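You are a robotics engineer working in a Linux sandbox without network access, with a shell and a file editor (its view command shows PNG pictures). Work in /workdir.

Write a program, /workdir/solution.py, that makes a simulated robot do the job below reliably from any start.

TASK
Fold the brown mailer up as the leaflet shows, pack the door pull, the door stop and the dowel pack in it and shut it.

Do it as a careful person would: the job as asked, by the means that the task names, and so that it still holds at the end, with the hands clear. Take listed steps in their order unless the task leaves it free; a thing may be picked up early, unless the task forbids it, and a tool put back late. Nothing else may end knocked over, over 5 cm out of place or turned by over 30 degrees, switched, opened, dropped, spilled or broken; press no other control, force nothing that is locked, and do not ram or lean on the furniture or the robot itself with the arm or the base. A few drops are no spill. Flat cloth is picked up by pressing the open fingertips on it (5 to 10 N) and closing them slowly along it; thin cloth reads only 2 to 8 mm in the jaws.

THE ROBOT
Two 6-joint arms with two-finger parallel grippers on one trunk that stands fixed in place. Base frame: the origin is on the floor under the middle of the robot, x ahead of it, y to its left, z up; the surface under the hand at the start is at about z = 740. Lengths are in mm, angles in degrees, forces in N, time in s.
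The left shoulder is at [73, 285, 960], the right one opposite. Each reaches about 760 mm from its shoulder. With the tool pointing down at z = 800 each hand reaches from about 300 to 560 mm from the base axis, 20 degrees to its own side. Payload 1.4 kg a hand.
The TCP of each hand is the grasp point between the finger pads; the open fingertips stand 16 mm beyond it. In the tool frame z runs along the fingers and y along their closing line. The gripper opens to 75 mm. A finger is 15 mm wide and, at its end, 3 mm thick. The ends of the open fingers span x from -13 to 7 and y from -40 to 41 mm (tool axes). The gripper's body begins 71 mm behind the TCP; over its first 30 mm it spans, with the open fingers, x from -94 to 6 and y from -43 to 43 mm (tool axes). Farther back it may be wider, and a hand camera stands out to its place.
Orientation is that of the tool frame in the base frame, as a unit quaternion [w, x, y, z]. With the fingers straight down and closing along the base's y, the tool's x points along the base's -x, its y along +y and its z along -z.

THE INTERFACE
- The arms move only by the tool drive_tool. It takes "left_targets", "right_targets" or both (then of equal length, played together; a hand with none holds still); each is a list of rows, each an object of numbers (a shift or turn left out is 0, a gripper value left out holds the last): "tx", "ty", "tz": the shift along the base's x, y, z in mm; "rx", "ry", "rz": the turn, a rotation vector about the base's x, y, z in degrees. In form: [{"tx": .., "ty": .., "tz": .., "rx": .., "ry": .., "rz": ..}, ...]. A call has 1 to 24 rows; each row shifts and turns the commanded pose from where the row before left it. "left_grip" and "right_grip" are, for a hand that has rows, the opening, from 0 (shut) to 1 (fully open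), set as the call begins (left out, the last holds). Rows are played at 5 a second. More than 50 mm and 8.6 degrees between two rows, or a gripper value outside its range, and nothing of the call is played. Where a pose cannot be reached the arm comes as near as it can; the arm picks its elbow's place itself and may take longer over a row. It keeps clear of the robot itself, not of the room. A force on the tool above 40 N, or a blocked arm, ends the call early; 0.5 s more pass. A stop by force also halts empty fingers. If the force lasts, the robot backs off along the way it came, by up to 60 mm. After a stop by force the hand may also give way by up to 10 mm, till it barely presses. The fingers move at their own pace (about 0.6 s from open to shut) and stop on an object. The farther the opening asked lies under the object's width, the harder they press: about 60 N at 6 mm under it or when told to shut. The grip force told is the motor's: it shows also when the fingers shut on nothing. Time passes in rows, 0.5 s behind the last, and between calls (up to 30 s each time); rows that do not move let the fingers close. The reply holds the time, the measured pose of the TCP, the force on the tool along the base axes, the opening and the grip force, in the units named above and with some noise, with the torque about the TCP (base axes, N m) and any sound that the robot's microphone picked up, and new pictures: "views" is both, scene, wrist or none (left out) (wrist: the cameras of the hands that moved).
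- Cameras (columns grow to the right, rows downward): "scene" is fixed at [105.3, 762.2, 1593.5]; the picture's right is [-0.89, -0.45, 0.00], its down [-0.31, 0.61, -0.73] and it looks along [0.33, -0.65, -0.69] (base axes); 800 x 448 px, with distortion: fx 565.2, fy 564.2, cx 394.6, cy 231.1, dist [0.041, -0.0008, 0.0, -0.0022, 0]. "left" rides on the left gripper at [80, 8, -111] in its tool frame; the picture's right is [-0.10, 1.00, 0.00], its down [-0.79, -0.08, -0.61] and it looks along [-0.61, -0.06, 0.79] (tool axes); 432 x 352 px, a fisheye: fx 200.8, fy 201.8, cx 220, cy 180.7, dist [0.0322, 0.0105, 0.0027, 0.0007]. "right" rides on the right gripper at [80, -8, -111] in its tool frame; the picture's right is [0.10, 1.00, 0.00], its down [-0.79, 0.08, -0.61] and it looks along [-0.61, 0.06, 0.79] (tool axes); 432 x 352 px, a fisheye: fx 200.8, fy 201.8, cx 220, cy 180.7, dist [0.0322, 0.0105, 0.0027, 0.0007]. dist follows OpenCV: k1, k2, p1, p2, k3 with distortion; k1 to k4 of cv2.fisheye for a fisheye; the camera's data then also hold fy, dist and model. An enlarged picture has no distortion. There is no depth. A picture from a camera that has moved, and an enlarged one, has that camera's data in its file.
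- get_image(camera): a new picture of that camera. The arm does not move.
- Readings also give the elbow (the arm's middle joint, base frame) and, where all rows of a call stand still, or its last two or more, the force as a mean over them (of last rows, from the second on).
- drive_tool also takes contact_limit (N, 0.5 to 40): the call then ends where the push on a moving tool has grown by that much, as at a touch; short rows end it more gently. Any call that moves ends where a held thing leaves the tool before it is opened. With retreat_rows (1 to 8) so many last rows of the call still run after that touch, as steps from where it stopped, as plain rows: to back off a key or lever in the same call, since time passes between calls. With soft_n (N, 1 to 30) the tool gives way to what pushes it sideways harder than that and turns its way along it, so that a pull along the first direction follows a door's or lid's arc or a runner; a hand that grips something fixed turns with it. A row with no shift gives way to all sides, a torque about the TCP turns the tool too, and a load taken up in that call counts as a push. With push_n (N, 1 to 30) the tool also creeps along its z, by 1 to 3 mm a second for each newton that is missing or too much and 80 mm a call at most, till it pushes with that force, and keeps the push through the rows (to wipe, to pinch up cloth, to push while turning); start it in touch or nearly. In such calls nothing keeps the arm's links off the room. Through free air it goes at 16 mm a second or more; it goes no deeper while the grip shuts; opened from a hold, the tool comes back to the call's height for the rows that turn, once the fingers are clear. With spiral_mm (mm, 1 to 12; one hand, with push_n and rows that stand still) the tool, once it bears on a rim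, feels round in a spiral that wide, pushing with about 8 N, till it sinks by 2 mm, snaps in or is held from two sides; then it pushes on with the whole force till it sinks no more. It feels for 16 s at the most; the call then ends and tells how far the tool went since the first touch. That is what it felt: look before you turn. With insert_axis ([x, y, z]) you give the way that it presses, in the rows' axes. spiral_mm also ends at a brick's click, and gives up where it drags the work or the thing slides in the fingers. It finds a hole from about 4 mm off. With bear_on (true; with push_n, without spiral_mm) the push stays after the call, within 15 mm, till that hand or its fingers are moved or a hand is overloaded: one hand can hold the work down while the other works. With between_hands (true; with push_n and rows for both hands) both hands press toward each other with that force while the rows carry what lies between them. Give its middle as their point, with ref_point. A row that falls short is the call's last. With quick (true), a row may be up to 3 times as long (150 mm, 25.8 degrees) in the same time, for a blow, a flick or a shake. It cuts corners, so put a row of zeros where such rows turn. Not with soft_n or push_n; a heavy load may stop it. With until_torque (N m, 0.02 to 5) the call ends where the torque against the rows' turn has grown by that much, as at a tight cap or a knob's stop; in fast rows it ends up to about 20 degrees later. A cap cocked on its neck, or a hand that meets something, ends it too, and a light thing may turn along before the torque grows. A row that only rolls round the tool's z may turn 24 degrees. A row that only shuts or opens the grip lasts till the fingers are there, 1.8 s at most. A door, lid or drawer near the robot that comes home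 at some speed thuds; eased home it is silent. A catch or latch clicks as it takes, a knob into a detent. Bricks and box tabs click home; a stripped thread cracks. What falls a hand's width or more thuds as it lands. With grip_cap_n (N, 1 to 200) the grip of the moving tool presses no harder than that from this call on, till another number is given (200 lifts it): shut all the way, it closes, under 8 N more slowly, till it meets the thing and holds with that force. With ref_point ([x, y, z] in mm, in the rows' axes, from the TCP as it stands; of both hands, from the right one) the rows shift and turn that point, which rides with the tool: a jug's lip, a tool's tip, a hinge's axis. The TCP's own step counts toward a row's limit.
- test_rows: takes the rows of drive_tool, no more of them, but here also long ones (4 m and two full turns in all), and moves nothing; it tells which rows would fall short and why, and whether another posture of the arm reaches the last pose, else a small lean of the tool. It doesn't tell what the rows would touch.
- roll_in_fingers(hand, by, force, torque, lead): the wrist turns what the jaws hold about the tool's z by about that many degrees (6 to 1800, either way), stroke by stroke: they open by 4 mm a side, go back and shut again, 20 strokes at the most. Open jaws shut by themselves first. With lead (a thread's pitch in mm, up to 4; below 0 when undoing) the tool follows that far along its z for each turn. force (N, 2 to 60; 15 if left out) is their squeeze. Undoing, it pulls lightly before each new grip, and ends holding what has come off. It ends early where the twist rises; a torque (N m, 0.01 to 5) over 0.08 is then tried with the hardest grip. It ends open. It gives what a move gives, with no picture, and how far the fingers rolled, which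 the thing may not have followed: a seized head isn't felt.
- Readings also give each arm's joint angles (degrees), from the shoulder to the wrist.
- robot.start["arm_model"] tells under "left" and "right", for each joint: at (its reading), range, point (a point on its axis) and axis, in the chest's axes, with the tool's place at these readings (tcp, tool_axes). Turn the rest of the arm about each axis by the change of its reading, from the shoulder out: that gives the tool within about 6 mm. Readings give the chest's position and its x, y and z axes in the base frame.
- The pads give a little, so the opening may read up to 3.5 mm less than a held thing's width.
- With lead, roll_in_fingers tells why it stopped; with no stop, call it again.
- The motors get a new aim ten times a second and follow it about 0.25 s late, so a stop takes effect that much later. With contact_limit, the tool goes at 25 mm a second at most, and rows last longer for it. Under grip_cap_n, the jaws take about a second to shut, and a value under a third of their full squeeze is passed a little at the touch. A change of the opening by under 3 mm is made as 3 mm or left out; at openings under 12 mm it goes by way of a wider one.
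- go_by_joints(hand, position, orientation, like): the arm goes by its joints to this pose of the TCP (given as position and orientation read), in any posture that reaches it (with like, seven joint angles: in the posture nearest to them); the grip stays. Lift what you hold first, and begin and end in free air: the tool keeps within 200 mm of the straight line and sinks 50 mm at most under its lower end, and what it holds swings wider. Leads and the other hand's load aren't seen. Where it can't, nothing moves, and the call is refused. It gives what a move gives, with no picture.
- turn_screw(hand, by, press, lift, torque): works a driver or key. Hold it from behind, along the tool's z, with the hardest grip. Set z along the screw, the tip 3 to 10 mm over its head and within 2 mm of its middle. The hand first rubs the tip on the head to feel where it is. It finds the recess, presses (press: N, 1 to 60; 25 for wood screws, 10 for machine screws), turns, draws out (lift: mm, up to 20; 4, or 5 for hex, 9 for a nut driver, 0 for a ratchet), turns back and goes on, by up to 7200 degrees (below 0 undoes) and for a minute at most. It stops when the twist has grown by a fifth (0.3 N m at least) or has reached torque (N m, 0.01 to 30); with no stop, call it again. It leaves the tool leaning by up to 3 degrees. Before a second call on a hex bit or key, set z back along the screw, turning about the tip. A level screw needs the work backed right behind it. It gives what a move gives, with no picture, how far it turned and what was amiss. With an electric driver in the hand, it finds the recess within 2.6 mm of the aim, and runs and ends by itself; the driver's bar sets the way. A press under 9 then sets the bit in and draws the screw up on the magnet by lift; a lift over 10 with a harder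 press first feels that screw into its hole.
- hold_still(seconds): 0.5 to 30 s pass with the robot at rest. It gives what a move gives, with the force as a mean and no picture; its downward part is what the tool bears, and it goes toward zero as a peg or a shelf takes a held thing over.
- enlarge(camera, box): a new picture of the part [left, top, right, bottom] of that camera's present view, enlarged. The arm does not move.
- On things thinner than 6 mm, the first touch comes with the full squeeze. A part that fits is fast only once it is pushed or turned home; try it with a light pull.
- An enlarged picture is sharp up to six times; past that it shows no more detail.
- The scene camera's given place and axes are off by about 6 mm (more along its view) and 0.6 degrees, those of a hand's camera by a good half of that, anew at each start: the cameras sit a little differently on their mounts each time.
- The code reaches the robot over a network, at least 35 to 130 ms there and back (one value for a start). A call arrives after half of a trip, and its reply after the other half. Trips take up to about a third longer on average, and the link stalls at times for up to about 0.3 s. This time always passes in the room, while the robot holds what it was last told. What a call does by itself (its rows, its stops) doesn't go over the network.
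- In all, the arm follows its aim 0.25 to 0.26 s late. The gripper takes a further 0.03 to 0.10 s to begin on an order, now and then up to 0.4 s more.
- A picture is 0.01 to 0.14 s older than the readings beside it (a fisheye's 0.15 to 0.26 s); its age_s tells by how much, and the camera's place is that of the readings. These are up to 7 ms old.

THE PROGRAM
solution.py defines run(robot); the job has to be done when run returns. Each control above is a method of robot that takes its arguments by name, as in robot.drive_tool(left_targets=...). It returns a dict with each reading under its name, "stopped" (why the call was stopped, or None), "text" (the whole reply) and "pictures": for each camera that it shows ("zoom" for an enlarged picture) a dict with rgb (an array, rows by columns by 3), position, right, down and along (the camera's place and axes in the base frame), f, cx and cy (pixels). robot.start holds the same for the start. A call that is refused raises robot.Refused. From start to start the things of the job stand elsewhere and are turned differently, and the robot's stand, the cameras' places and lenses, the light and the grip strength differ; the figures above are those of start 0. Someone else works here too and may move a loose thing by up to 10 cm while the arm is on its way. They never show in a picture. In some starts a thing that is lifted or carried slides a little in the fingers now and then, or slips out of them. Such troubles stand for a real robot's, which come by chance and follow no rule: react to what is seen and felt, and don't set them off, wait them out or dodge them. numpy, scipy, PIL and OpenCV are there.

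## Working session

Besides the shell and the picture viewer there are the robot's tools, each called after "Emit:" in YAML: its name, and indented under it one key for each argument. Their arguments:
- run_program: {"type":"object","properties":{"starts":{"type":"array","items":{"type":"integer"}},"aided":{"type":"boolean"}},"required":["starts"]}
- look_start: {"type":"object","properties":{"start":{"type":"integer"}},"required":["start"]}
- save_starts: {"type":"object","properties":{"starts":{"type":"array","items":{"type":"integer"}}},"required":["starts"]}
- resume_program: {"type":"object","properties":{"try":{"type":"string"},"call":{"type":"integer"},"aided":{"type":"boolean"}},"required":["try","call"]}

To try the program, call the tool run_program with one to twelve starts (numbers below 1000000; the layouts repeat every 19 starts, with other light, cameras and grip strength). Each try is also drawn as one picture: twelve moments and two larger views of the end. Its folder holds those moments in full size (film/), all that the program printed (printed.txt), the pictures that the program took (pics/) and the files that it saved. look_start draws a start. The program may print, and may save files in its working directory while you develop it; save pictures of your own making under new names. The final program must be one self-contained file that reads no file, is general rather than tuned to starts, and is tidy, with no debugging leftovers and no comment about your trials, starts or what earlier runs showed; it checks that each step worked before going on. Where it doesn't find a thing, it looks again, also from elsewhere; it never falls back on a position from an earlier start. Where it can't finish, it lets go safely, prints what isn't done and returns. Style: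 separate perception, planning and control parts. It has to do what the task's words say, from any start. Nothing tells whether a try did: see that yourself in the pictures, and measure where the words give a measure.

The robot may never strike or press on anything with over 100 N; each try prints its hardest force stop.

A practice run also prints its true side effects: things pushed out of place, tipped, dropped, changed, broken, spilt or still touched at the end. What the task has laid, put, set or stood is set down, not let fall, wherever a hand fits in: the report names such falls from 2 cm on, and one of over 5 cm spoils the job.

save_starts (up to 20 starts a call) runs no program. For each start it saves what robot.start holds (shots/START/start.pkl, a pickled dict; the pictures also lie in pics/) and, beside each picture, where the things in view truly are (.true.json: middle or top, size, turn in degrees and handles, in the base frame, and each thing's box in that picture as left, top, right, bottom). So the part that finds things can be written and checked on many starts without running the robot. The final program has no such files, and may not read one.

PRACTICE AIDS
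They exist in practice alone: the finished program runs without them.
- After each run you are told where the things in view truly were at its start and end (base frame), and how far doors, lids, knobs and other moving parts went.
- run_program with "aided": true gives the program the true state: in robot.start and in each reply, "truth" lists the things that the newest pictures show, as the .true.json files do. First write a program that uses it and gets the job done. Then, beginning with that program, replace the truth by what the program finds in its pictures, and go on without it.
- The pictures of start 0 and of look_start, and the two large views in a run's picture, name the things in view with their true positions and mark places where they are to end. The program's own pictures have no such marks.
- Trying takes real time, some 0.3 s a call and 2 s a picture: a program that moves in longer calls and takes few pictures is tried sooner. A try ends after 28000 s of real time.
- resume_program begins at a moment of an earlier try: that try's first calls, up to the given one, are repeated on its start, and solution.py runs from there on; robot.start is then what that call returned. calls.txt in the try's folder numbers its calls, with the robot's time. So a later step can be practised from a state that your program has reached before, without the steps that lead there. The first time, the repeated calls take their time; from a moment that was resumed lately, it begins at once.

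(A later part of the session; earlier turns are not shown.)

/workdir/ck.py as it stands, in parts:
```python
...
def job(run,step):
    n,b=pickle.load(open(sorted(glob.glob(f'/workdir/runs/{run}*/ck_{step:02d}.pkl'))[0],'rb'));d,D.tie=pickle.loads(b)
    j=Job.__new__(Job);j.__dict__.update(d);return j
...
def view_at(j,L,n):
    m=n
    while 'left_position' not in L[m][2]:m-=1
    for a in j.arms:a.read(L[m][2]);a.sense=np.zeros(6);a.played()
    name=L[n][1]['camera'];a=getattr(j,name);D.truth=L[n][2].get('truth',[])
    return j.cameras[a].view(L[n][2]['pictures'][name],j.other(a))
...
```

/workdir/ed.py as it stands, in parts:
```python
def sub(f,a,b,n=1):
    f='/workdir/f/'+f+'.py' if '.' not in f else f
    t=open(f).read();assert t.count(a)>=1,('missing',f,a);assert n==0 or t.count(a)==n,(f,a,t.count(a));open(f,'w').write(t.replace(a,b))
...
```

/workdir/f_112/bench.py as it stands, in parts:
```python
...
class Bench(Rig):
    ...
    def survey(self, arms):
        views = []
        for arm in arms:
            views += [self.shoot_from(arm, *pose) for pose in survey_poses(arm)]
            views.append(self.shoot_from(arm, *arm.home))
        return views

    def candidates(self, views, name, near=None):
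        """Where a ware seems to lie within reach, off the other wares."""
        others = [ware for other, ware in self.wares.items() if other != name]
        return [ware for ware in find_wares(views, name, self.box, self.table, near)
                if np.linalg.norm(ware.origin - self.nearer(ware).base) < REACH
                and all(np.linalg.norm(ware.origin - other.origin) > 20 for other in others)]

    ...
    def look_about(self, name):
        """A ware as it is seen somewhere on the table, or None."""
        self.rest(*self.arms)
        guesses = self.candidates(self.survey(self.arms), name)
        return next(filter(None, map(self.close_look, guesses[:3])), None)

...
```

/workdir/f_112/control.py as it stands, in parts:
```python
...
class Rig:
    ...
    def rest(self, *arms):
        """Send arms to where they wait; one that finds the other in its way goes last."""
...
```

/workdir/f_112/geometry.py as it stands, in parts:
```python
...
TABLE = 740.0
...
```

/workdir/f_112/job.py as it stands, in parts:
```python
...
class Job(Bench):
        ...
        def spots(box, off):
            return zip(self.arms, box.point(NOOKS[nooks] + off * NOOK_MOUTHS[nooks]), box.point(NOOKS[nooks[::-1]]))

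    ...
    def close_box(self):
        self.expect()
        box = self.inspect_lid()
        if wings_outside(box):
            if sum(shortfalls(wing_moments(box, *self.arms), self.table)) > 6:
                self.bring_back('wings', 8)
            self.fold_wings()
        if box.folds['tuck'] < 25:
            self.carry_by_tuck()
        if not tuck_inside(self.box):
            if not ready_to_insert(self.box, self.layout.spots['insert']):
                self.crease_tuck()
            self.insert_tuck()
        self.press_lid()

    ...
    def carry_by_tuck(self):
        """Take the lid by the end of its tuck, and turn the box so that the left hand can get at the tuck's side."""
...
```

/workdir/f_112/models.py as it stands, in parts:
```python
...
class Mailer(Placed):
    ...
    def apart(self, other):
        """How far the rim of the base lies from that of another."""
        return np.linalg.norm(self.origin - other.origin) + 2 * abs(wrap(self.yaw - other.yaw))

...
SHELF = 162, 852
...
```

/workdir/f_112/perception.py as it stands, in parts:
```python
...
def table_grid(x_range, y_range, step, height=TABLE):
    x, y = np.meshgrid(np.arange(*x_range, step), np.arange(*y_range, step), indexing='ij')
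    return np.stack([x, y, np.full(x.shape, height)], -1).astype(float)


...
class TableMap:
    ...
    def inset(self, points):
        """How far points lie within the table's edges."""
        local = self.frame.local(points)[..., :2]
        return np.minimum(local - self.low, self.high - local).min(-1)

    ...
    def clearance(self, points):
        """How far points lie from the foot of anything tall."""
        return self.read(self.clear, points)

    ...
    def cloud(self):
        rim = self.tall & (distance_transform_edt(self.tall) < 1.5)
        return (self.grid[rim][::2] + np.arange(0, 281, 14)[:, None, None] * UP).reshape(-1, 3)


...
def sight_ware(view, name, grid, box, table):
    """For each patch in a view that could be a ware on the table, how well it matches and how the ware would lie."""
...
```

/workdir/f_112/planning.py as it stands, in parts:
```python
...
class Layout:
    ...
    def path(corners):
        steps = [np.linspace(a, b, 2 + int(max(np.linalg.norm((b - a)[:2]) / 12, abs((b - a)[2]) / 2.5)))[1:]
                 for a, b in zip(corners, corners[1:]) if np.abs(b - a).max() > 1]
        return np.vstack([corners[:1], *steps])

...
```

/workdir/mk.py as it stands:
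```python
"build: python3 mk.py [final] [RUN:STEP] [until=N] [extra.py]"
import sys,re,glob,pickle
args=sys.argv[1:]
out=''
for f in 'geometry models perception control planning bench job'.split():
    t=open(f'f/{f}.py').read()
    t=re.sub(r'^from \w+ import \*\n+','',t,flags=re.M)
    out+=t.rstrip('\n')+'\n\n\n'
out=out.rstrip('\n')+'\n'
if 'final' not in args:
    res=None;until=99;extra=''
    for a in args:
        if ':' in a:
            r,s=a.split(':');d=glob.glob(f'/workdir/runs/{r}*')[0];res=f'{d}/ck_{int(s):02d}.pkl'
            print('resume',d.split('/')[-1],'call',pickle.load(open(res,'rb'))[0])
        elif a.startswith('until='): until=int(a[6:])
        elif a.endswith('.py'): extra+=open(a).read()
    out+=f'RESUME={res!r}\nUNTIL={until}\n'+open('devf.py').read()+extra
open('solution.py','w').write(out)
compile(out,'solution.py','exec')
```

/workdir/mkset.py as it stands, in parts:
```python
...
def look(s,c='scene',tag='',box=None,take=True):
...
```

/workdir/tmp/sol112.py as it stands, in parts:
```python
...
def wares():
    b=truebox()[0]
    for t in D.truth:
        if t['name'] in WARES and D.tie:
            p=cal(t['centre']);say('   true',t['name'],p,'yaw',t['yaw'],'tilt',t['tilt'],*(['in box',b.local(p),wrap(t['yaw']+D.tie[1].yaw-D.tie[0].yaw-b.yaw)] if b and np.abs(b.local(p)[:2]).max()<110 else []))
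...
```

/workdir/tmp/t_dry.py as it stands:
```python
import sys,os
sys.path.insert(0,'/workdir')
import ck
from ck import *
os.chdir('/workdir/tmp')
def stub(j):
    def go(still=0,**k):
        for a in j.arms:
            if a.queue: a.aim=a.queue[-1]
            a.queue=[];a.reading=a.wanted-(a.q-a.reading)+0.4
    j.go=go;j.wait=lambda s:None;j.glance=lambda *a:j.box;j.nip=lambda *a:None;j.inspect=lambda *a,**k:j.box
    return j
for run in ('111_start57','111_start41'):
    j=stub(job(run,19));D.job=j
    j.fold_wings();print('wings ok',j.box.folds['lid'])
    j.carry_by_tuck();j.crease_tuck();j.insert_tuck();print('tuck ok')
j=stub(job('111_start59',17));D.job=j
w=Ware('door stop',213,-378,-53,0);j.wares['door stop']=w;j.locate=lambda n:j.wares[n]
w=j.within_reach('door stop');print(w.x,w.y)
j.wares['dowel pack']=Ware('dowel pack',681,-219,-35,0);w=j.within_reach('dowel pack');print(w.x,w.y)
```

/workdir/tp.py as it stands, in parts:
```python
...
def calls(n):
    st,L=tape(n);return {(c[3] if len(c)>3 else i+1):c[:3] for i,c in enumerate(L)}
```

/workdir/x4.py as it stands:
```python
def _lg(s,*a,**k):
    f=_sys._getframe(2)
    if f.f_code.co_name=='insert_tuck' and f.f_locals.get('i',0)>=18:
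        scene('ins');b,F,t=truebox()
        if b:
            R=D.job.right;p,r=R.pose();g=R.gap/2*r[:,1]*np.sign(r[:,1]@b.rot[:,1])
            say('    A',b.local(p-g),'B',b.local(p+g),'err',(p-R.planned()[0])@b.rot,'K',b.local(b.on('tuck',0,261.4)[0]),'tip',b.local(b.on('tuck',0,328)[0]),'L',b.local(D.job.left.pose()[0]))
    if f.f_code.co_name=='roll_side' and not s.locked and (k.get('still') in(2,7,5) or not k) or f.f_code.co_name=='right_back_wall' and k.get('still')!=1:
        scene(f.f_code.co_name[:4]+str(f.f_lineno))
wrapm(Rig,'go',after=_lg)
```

```bash
cd /workdir; cp -r f f_112b; cat > tmp/e113.py <<'EOF'
from ed import *
sub('f/job.py',"""        if box.folds['tuck'] < 25:
            self.carry_by_tuck()""","""        if box.folds['tuck'] < 25 and (self.left.gripping or box.apart(self.layout.spots['tuck']) > 90):
            self.carry_by_tuck()""")
sub('f/bench.py',"""        \"\"\"A ware as it is seen somewhere on the table, or None.\"\"\"
        self.rest(*self.arms)
        guesses = self.candidates(self.survey(self.arms), name)
        return next(filter(None, map(self.close_look, guesses[:3])), None)""","""        \"\"\"A ware as it is seen somewhere on the table, or None; beside the shelf there may be no closer look.\"\"\"
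        self.rest(*self.arms)
        guesses = self.candidates(self.survey(self.arms), name)
        beside_shelf = next((ware for ware in guesses[:1] if ware.x < SHELF[0] + 90), None)
        return next(filter(None, map(self.close_look, guesses[:3])), beside_shelf)""")
EOF
PYTHONPATH=. python3 tmp/e113.py; diff -r f f_112b; sed -n '/    def apart/,/    def /p' f/models.py; sed -n '372,392p' f/planning.py; cat ck.py; ls runs | tail -14; grep -n "" runs/112*start78/dbg.txt | tail -30 | cut -c1-220; grep -n "" runs/112*start76/dbg.txt | tail -22 | cut -c1-220
```

```text
diff -r f/bench.py f_112b/bench.py
115c115
<         """A ware as it is seen somewhere on the table, or None; beside the shelf there may be no closer look."""
---
>         """A ware as it is seen somewhere on the table, or None."""
118,119c118
<         beside_shelf = next((ware for ware in guesses[:1] if ware.x < SHELF[0] + 90), None)
<         return next(filter(None, map(self.close_look, guesses[:3])), beside_shelf)
---
>         return next(filter(None, map(self.close_look, guesses[:3])), None)
diff -r f/job.py f_112b/job.py
626c626
<         if box.folds['tuck'] < 25 and (self.left.gripping or box.apart(self.layout.spots['tuck']) > 90):
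---
>         if box.folds['tuck'] < 25:
    def apart(self, other):
        """How far the rim of the base lies from that of another."""
        return np.linalg.norm(self.origin - other.origin) + 2 * abs(wrap(self.yaw - other.yaw))

    @cached_property
    def frames(self):


class Layout:
    """The spots on the table at which each part of the work is done, and the ground that the work needs."""

    def __init__(self, table, left, right):
        stages = {'walls': ((400, -40, -130), partial(wall_moments, left=left, right=right, table=table)),
                  'wings': ((430, 0, -88), partial(wing_moments, left=left, right=right)),
                  'handover': ((522, 15, -86), partial(handover_moments, left=left, right=right)),
                  'tuck': ((577, -186, -64), partial(tuck_moments, left=left, right=right)),
                  'insert': ((562, -182, -60), partial(insert_moments, left=left, right=right))}
        for arm, holder in ((left, right), (right, left)):
            stages[f'{arm.name} back ear'] = ((420, 0, -90 + 21 * arm.side),
                                              partial(ear_moments, arm=arm, holder=holder, wall='back'))
            stages[f'{arm.name} side'] = ((440, -20 * arm.side, -90 - 2 * arm.side),
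                                          partial(side_moments, arm=arm, holder=holder))
        stages['right side'] = (stages['right side'][0], lambda box: [*side_moments(box, right, left),
                                                                      *wing_moments(box, left, right)])
        self.spots = {name: choose_spot(moments, nominal, table) for name, (nominal, moments) in stages.items()}
        self.ground = np.vstack([points for name, (_, moments) in stages.items()
                                 for points in ground_covered(moments(self.spots[name]))])
"load a checkpoint offline"
import sys,glob,pickle,types
g={'__name__':'x'};exec(compile(open('/workdir/solution.py').read(),'s','exec'),g);globals().update({k:v for k,v in g.items() if k!='__name__'})
def job(run,step):
    n,b=pickle.load(open(sorted(glob.glob(f'/workdir/runs/{run}*/ck_{step:02d}.pkl'))[0],'rb'));d,D.tie=pickle.loads(b)
    j=Job.__new__(Job);j.__dict__.update(d);return j
from tp import calls
def view_at(j,L,n):
    m=n
    while 'left_position' not in L[m][2]:m-=1
    for a in j.arms:a.read(L[m][2]);a.sense=np.zeros(6);a.played()
    name=L[n][1]['camera'];a=getattr(j,name);D.truth=L[n][2].get('truth',[])
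    return j.cameras[a].view(L[n][2]['pictures'][name],j.other(a))
def state(run,step):
    d,fr=pickle.load(open(f'/workdir/tmp/st_{run}_{step}.pkl','rb'));j=Job.__new__(Job);j.__dict__.update(d);return j,fr
111_start63
111_start70
112_start53
112_start55
112_start58
112_start60
112_start65
112_start66
112_start67
112_start68
112_start69
112_start73
112_start76
112_start78
148:[614] see q 0.98 419 18 -80 d [1.4 1.7] -0.3 
149:[616] see q 0.99 418 19 -80 d [0.7 1.3] -0.3 
150:[616] ware not seen
151:[639] ware not seen
152:[639] ware not seen
153:[639] SETBACK the door stop is not to be found ['pack:2369', 'within_reach:2334', 'locate:2142']
154:[639]  l tip [-476.5  -91.1  215.9] err [-2.9 -3.  -4.1] [-0.3 -0.   0.2] gap 21.2
155:[639]  r tip [ 455.4 -250.3  216.3] err [ 3.  -0.3 -3.7] [-0.5 -0.   0.3] gap 74.8
156:[640]  TRUE 417 19 -79.7 tilt 0 Lo=90 Lt=89
157:[640]    true door pull [397.9  25.1 751. ] yaw 99.0 tilt 0 in box [ -9.2 -17.7  11. ] 179.0
158:[640]    true door stop [ 213.7 -376.8  748. ] yaw -53.0 tilt 0
159:[640]    true dowel pack [ 477.2 -488.6  748. ] yaw 155.0 tilt 0
160:[644] see lid/30 tuck/3 Rw/37 Lw/5 q 0.97 418 18 -80 d [1.1 1.1] -0.3 
161:[646] see q 0.98 419 18 -80 d [1.4 1.6] -0.2 
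162:[648] see q 0.99 418 19 -80 d [0.5 1.3] -0.3 
163:[648] ware not seen
164:[673] ware not seen
165:[674] ware not seen
166:[674] SETBACK the door stop is not to be found ['pack:2369', 'within_reach:2334', 'locate:2142']
167:[674]  l tip [-475.7  -91.5  215.5] err [-2.3 -3.5 -4.5] [-0.6 -0.2  0.3] gap 21.2
168:[674]  r tip [ 456.9 -247.6  217. ] err [ 4.3  2.5 -3. ] [-0.4 -0.1  0.6] gap 74.8
169:[675]  TRUE 417 19 -79.7 tilt 0 Li=90 Lo=90 Lt=89
170:[675]    true door pull [397.9  25.1 751. ] yaw 99.0 tilt 0 in box [ -9.2 -17.7  11. ] 179.0
171:[675]    true door stop [ 213.7 -376.8  748. ] yaw -53.0 tilt 0
172:[675]    true dowel pack [ 477.2 -488.6  748. ] yaw 155.0 tilt 0
173:[678]  TRUE 417 19 -79.7 tilt 0 Li=90 Lo=90 Lt=89
174:[678]    true door pull [397.9  25.1 751. ] yaw 99.0 tilt 0 in box [ -9.2 -17.7  11. ] 179.0
175:[678]    true door stop [ 213.7 -376.8  748. ] yaw -53.0 tilt 0
176:[678]    true dowel pack [ 477.2 -488.6  748. ] yaw 155.0 tilt 0
177:[678] END t=1558
170:[524]  r tip [ 118.  -430.8  224.1] err [ 0.8 -1.2  4.1] [-0.  -1.1 -0.4] gap 14.6
171:[525]  TRUE 582 -170 -61.8 tilt 0 back=91 front=90 Li=91 Lo=90 Lt=89 Lw=88 lid=55 Ro=90 Rt=89 Rw=88
172:[525]    true door pull [ 556.3 -180.5  751. ] yaw 118.0 tilt 0 in box [ -3.1 -27.6  11. ] 176.0
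173:[525]    true door stop [ 598.5 -194.3  751. ] yaw 151.0 tilt 0 in box [29.   3.1 11. ] -151.0
174:[525]    true dowel pack [ 591.6 -116.7  751. ] yaw -57.0 tilt 0 in box [-42.6  33.7  11. ] 1.0
175:[531] see lid/87 tuck/34 q 0.93 581 -171 -63 d [ 0.5 -1.9] -1.6 lid=57(55)
176:[531] SETBACK the right arm cannot reach there ['close_box:2877', 'carry_by_tuck:2930', 'approach:2208', 'travel:1335']
177:[531]  l tip [-158.    26.7  172.6] err [-2.6 -2.4 -2.6] [-0.4  0.6  0.2] gap 0.0
178:[531]  r tip [ 121.  -430.2  225. ] err [ 1.5 -1.1  5. ] [ 0.1 -1.2 -0.4] gap 14.6
179:[532]  TRUE 582 -170 -61.8 tilt 0 back=91 front=90 Li=91 Lo=90 Lt=89 Lw=88 lid=55 Ro=90 Rt=89 Rw=88
180:[532]    true door pull [ 556.3 -180.5  751. ] yaw 118.0 tilt 0 in box [ -3.1 -27.6  11. ] 176.0
181:[532]    true door stop [ 598.5 -194.3  751. ] yaw 151.0 tilt 0 in box [29.   3.1 11. ] -151.0
182:[532]    true dowel pack [ 591.6 -116.7  751. ] yaw -57.0 tilt 0 in box [-42.6  33.7  11. ] 1.0
183:[538] see lid/91 tuck/36 q 0.94 581 -171 -63 d [ 0.3 -1.8] -1.6 lid=58(55)
184:[538] SETBACK the right arm cannot reach there ['close_box:2877', 'carry_by_tuck:2930', 'approach:2208', 'travel:1335']
185:[538]  l tip [-155.3   26.8  173.9] err [ 0.5 -2.  -1.1] [-0.2  0.3  0.1] gap 0.0
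186:[538]  r tip [ 121.  -430.5  225.5] err [ 1.5 -1.3  5.5] [ 0.2 -1.2 -0.5] gap 14.6
187:[539]  TRUE 582 -170 -61.8 tilt 0 back=91 front=90 Li=91 Lo=90 Lt=89 Lw=88 lid=55 Ro=90 Rt=89 Rw=88
188:[539]    true door pull [ 556.3 -180.5  751. ] yaw 118.0 tilt 0 in box [ -3.1 -27.6  11. ] 176.0
189:[539]    true door stop [ 598.5 -194.3  751. ] yaw 151.0 tilt 0 in box [29.   3.1 11. ] -151.0
190:[539]    true dowel pack [ 591.6 -116.7  751. ] yaw -57.0 tilt 0 in box [-42.6  33.7  11. ] 1.0
191:[539] cut short
```

```bash
cd /workdir; python3 mk.py x4.py; cat > tmp/t78.py <<'EOF'
import sys;sys.path.insert(0,'/workdir')
from ck import *
import glob
steps=sorted(glob.glob('/workdir/runs/112_start78/ck_*.pkl'));print(steps[-2:])
j=job('112_start78',17);L=calls('112_start78')
ns=[n for n in range(460,500) if L[n][0]=='get_image' and L[n][1]['camera']!='scene']
print(ns, j.wares.keys())
last=j.wares.get('door stop');print(last and last.origin)
import cv2
ims=[]
for n in ns:
    v=view_at(j,L,n);c=L[n][1]['camera']
    if c=='right' and len(ims)<8:
        P=L[n][2]['pictures'][c];ims.append(P['rgb'])
        grid=table_grid((last.x-190,last.x+190),(last.y-190,last.y+190),1.25,TABLE+8)
        s=list(sight_ware(v,'door stop',grid,j.box,j.table))
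        print(n,c,np.round(P['position']),[(round(a,2),w.origin.round(),round(float(j.table.clearance(w.cloud()).min())),round(float(j.table.inset(w.origin)))) for a,w in s],flush=True)
while len(ims)%4: ims.append(ims[0]*0)
cv2.imwrite('tmp/t78.png',np.vstack([np.hstack(ims[i:i+4]) for i in range(0,len(ims),4)])[...,::-1])
EOF
timeout 100 python3 tmp/t78.py; sed -n '/^def sight_ware/,/^def /p' f/perception.py; grep -n "behind_shelf" f/*.py; sed -n '/^def behind_shelf/,/^def /p' f/*.py
```

```text
['/workdir/runs/112_start78/ck_16.pkl', '/workdir/runs/112_start78/ck_17.pkl']
[465, 468, 470, 472, 476, 478, 480, 482, 484, 487, 489, 491, 493, 495, 497] dict_keys(['door stop', 'dowel pack'])
[ 211.6 -378.1  740. ]
465 right [ 284. -104. 1046.] []
468 right [ 118. -386.  988.] []
470 right [ 280. -106. 1045.] []
472 right [ 233.  -18. 1047.] []
487 right [ 332. -265. 1146.] [(np.float64(0.9), array([ 212., -372.,  740.]), 591, 95)]
489 right [ 280. -187. 1093.] []
491 right [ 266. -370. 1095.] []
493 right [ 315. -344. 1142.] [(np.float64(0.88), array([ 209., -377.,  740.]), 596, 92)]
def sight_ware(view, name, grid, box, table):
    """For each patch in a view that could be a ware on the table, how well it matches and how the ware would lie."""
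    off_card = distance_transform_edt(~silhouette(box.faces(), view.place, grid)) * pitch(grid)
    seen = view.shows(view.project(grid)) & (off_card > 6) & (table.clearance(grid) > 6) & (table.inset(grid) > -30)
    seen &= ~behind_shelf(view.place, grid)
    sightings = []
    for patch in patches(view, name, grid, seen) if seen.any() else []:
        (middle, length), matches = moments(grid[patch]), []
        for lie, end in product(WARES[name]['lies'], (0, 180)):
            score, ware = match_ware(Ware(name, *middle[:2], length + end, lie), view.place, grid, patch, seen)
            shape = silhouette(ware.faces(), view.place, grid)
            visible = min(1, 1.2 * (shape & seen).sum() / max(shape.sum(), 1))
            matches.append((score * visible * (0.96 if lie else 1), ware))
        sightings.append(max(matches, key=lambda match: match[0]))
    return [sighting for sighting in sightings if sighting[0] > 0.62]


def find_wares(views, name, box, table, near=None):
f/models.py:224:def behind_shelf(eye, points):
f/perception.py:583:    seen &= ~behind_shelf(view.place, grid)
f/planning.py:471:        hidden = behind_shelf(target - distance * slope(azimuth, dip), target - (45, 0, 0))
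def behind_shelf(eye, points):
    """Which points on the table the robot's shelf hides from an eye above it."""
    return eye[0] + (points[..., 0] - eye[0]) * (eye[2] - SHELF[1]) / (eye[2] - points[..., 2]) < SHELF[0]
from models import *


class View:
    """A picture with the camera that took it; table is the table's colour as this camera sees it."""

    def __init__(self, picture, place, rot, hidden, table):
        self.picture, self.place, self.rot, self.hidden, self.table = picture, place, rot, hidden, table

    def posed(self, place, rot):
        view = copy.copy(self)
        view.place, view.rot = place, rot
        return view

    def moved(self, change):
        """The same picture as seen by a camera shifted and turned a little."""
        return self.posed(self.place + change[:3], from_rotvec(change[3:]) @ self.rot)

    def project(self, points):
        """Pixels of points in the room; those that the fisheye cannot see land far outside the picture."""
        lens = self.picture
        x, y, z = np.moveaxis((points - self.place) @ self.rot, -1, 0)
        r = np.hypot(x, y) + 1e-9
        angle = np.arctan2(r, z)
        gain = angle * np.polyval([*lens['dist'][::-1], 1], angle ** 2) / r
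        pixels = np.stack([lens['cx'] + lens['f'] * x * gain, lens['cy'] + lens['fy'] * y * gain], -1)
        return np.where(angle[..., None] < 1.4, pixels, -1000.0)

    def rays(self, pixels):
        """Directions in the room through some pixels."""
        lens, angles = self.picture, np.linspace(0, 1.5, 200)
        x, y = (pixels[:, 0] - lens['cx']) / lens['f'], (pixels[:, 1] - lens['cy']) / lens['fy']
        r = np.hypot(x, y) + 1e-9
        angle = np.interp(r, angles * np.polyval([*lens['dist'][::-1], 1], angles ** 2), angles)
        return np.c_[x / r * np.sin(angle), y / r * np.sin(angle), np.cos(angle)] @ self.rot.T

    def shows(self, pixels):
        """Which pixels lie in the picture and are not covered by the robot."""
        return map_coordinates((~self.hidden).view(np.uint8), [pixels[..., 1], pixels[..., 0]], order=0) > 0

    def sample(self, image, pixels):
        return map_coordinates(image, [pixels[..., 1], pixels[..., 0]], order=1)

    def across(self, points, along, outward):
        """Pixels of points on edges, and the normals of those edges in the picture."""
        pixels = self.project(points)
        tangent = self.project(points + along) - pixels
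        normal = tangent[:, ::-1] * [1, -1] / (np.linalg.norm(tangent, axis=1)[:, None] + 1e-9)
        return pixels, normal * np.sign(((self.project(points + outward) - pixels) * normal).sum(1))[:, None]

    @cached_property
    def logs(self):
        return np.log(gaussian_filter(self.picture['rgb'].astype(np.float32), (0.8, 0.8, 0)) + 12)

    @cached_property
    def yellowness(self):
        """High on card and pale wood, about zero on the table, the floor and the robot, in light and in shade."""
        return (self.logs - self.table) @ np.float32([-0.3, 1.3, -1])

    @cached_property
    def redness(self):
        """About zero on the table, above that on red wood, below it on everything grey, yellow or green."""
        return (self.logs - self.table) @ np.float32([1, -1.45, 0.45])

    @cached_property
    def card(self):
        """From -1 where the picture surely shows no card to 1 where it has the colour of card."""
        telling = (self.picture['rgb'][..., 1] < 250) & ~self.hidden
        return np.clip((self.yellowness - 0.085) / 0.04, -1, 1) * telling

    @cached_property
    def brightness(self):
        return np.ascontiguousarray(self.logs[..., 1])

    @cached_property
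    def detail(self):
        """The brightness without its soft changes, such as those at the rims of shadows."""
        return self.brightness - gaussian_filter(self.brightness, 2.0)

    @cached_property
    def sharpness(self):
        """High on sharp steps in brightness and on the fluted edges of card."""
        return np.sqrt(gaussian_filter(self.detail ** 2, 1.2))


def gripper_solids(gap):
```

View /workdir/tmp/t78.png

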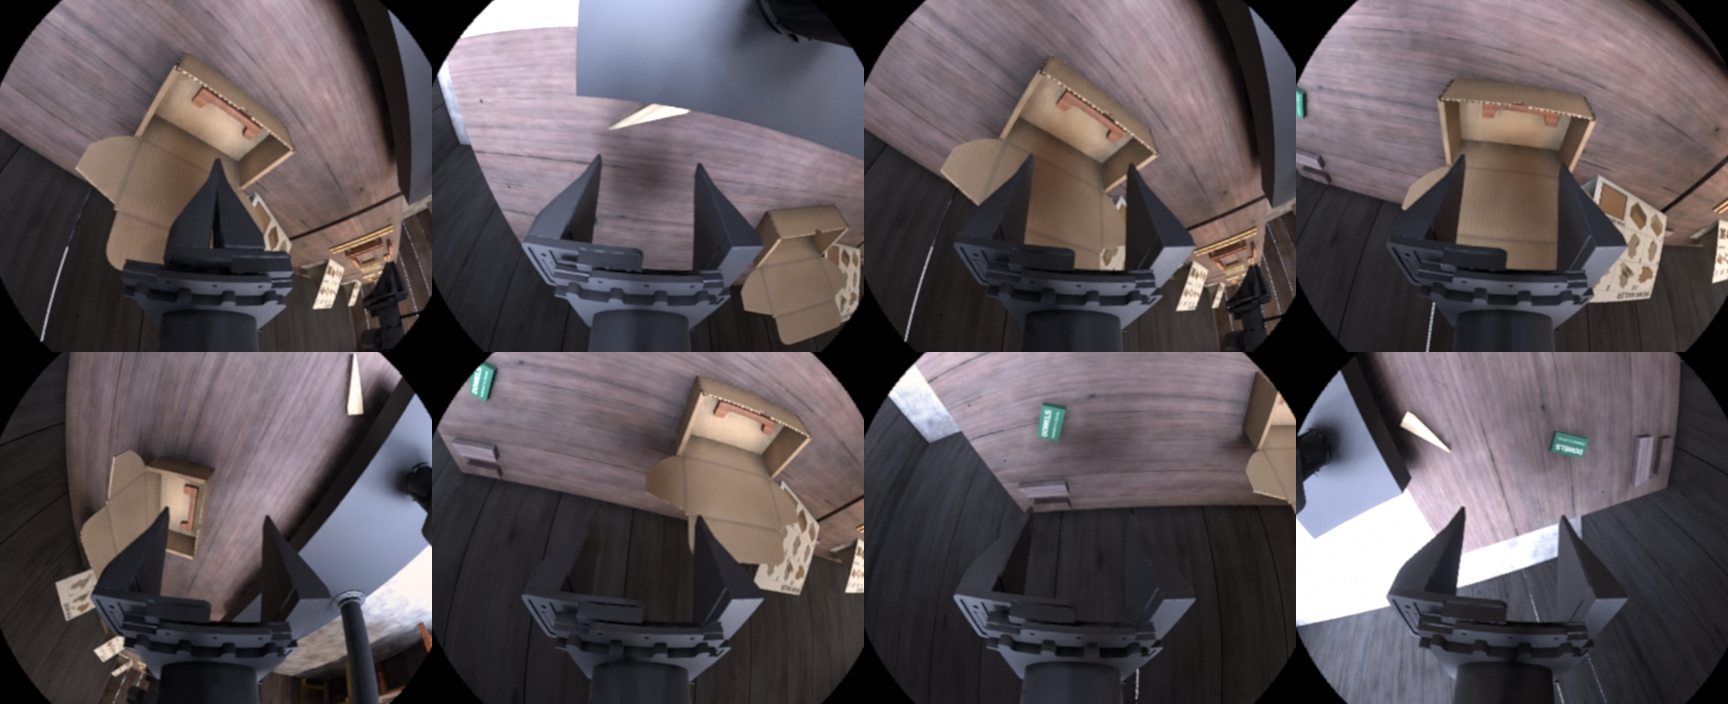

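```bash
cd /workdir; timeout 60 python3 tmp/t_dry.py 2>&1 | tail -5; python3 mk.py final; cp solution.py final_113.py; python3 -c "
import importlib.util as u;s=u.spec_from_file_location('s','solution.py');m=u.module_from_spec(s);s.loader.exec_module(m);print(m.run)"; grep -nE "truth|pickle|open\(['\"]|say\(|dbg|/workdir" solution.py; awk 'length>120' solution.py | wc -l; wc -l solution.py; head -30 solution.py; python3 -m pyflakes solution.py 2>&1 | head
```

```text
tuck ok
wings ok 40
tuck ok
287.0 -378.0
535.9681973693864 -237.91719164747136
<function run at 0x7f00351def20>
0
3060 solution.py
import copy
import re
from contextlib import suppress
from functools import cached_property, lru_cache, partial
from itertools import islice, permutations, product, takewhile

import cv2
import numpy as np
from scipy.ndimage import (binary_fill_holes, distance_transform_edt, gaussian_filter, label, map_coordinates,
                           minimum_filter1d)
from scipy.optimize import least_squares
from scipy.spatial import cKDTree
from scipy.spatial.transform import Rotation, Slerp

TABLE = 740.0
FINGERTIP = 16.0
JAW = 75.0
U, V, UP = np.eye(3)


def unit(v):
    v = np.asarray(v, float)
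    return v / np.linalg.norm(v)


def cos(a):
    return np.cos(np.radians(a))


def sin(a):
python3.13: No module named pyflakes
```

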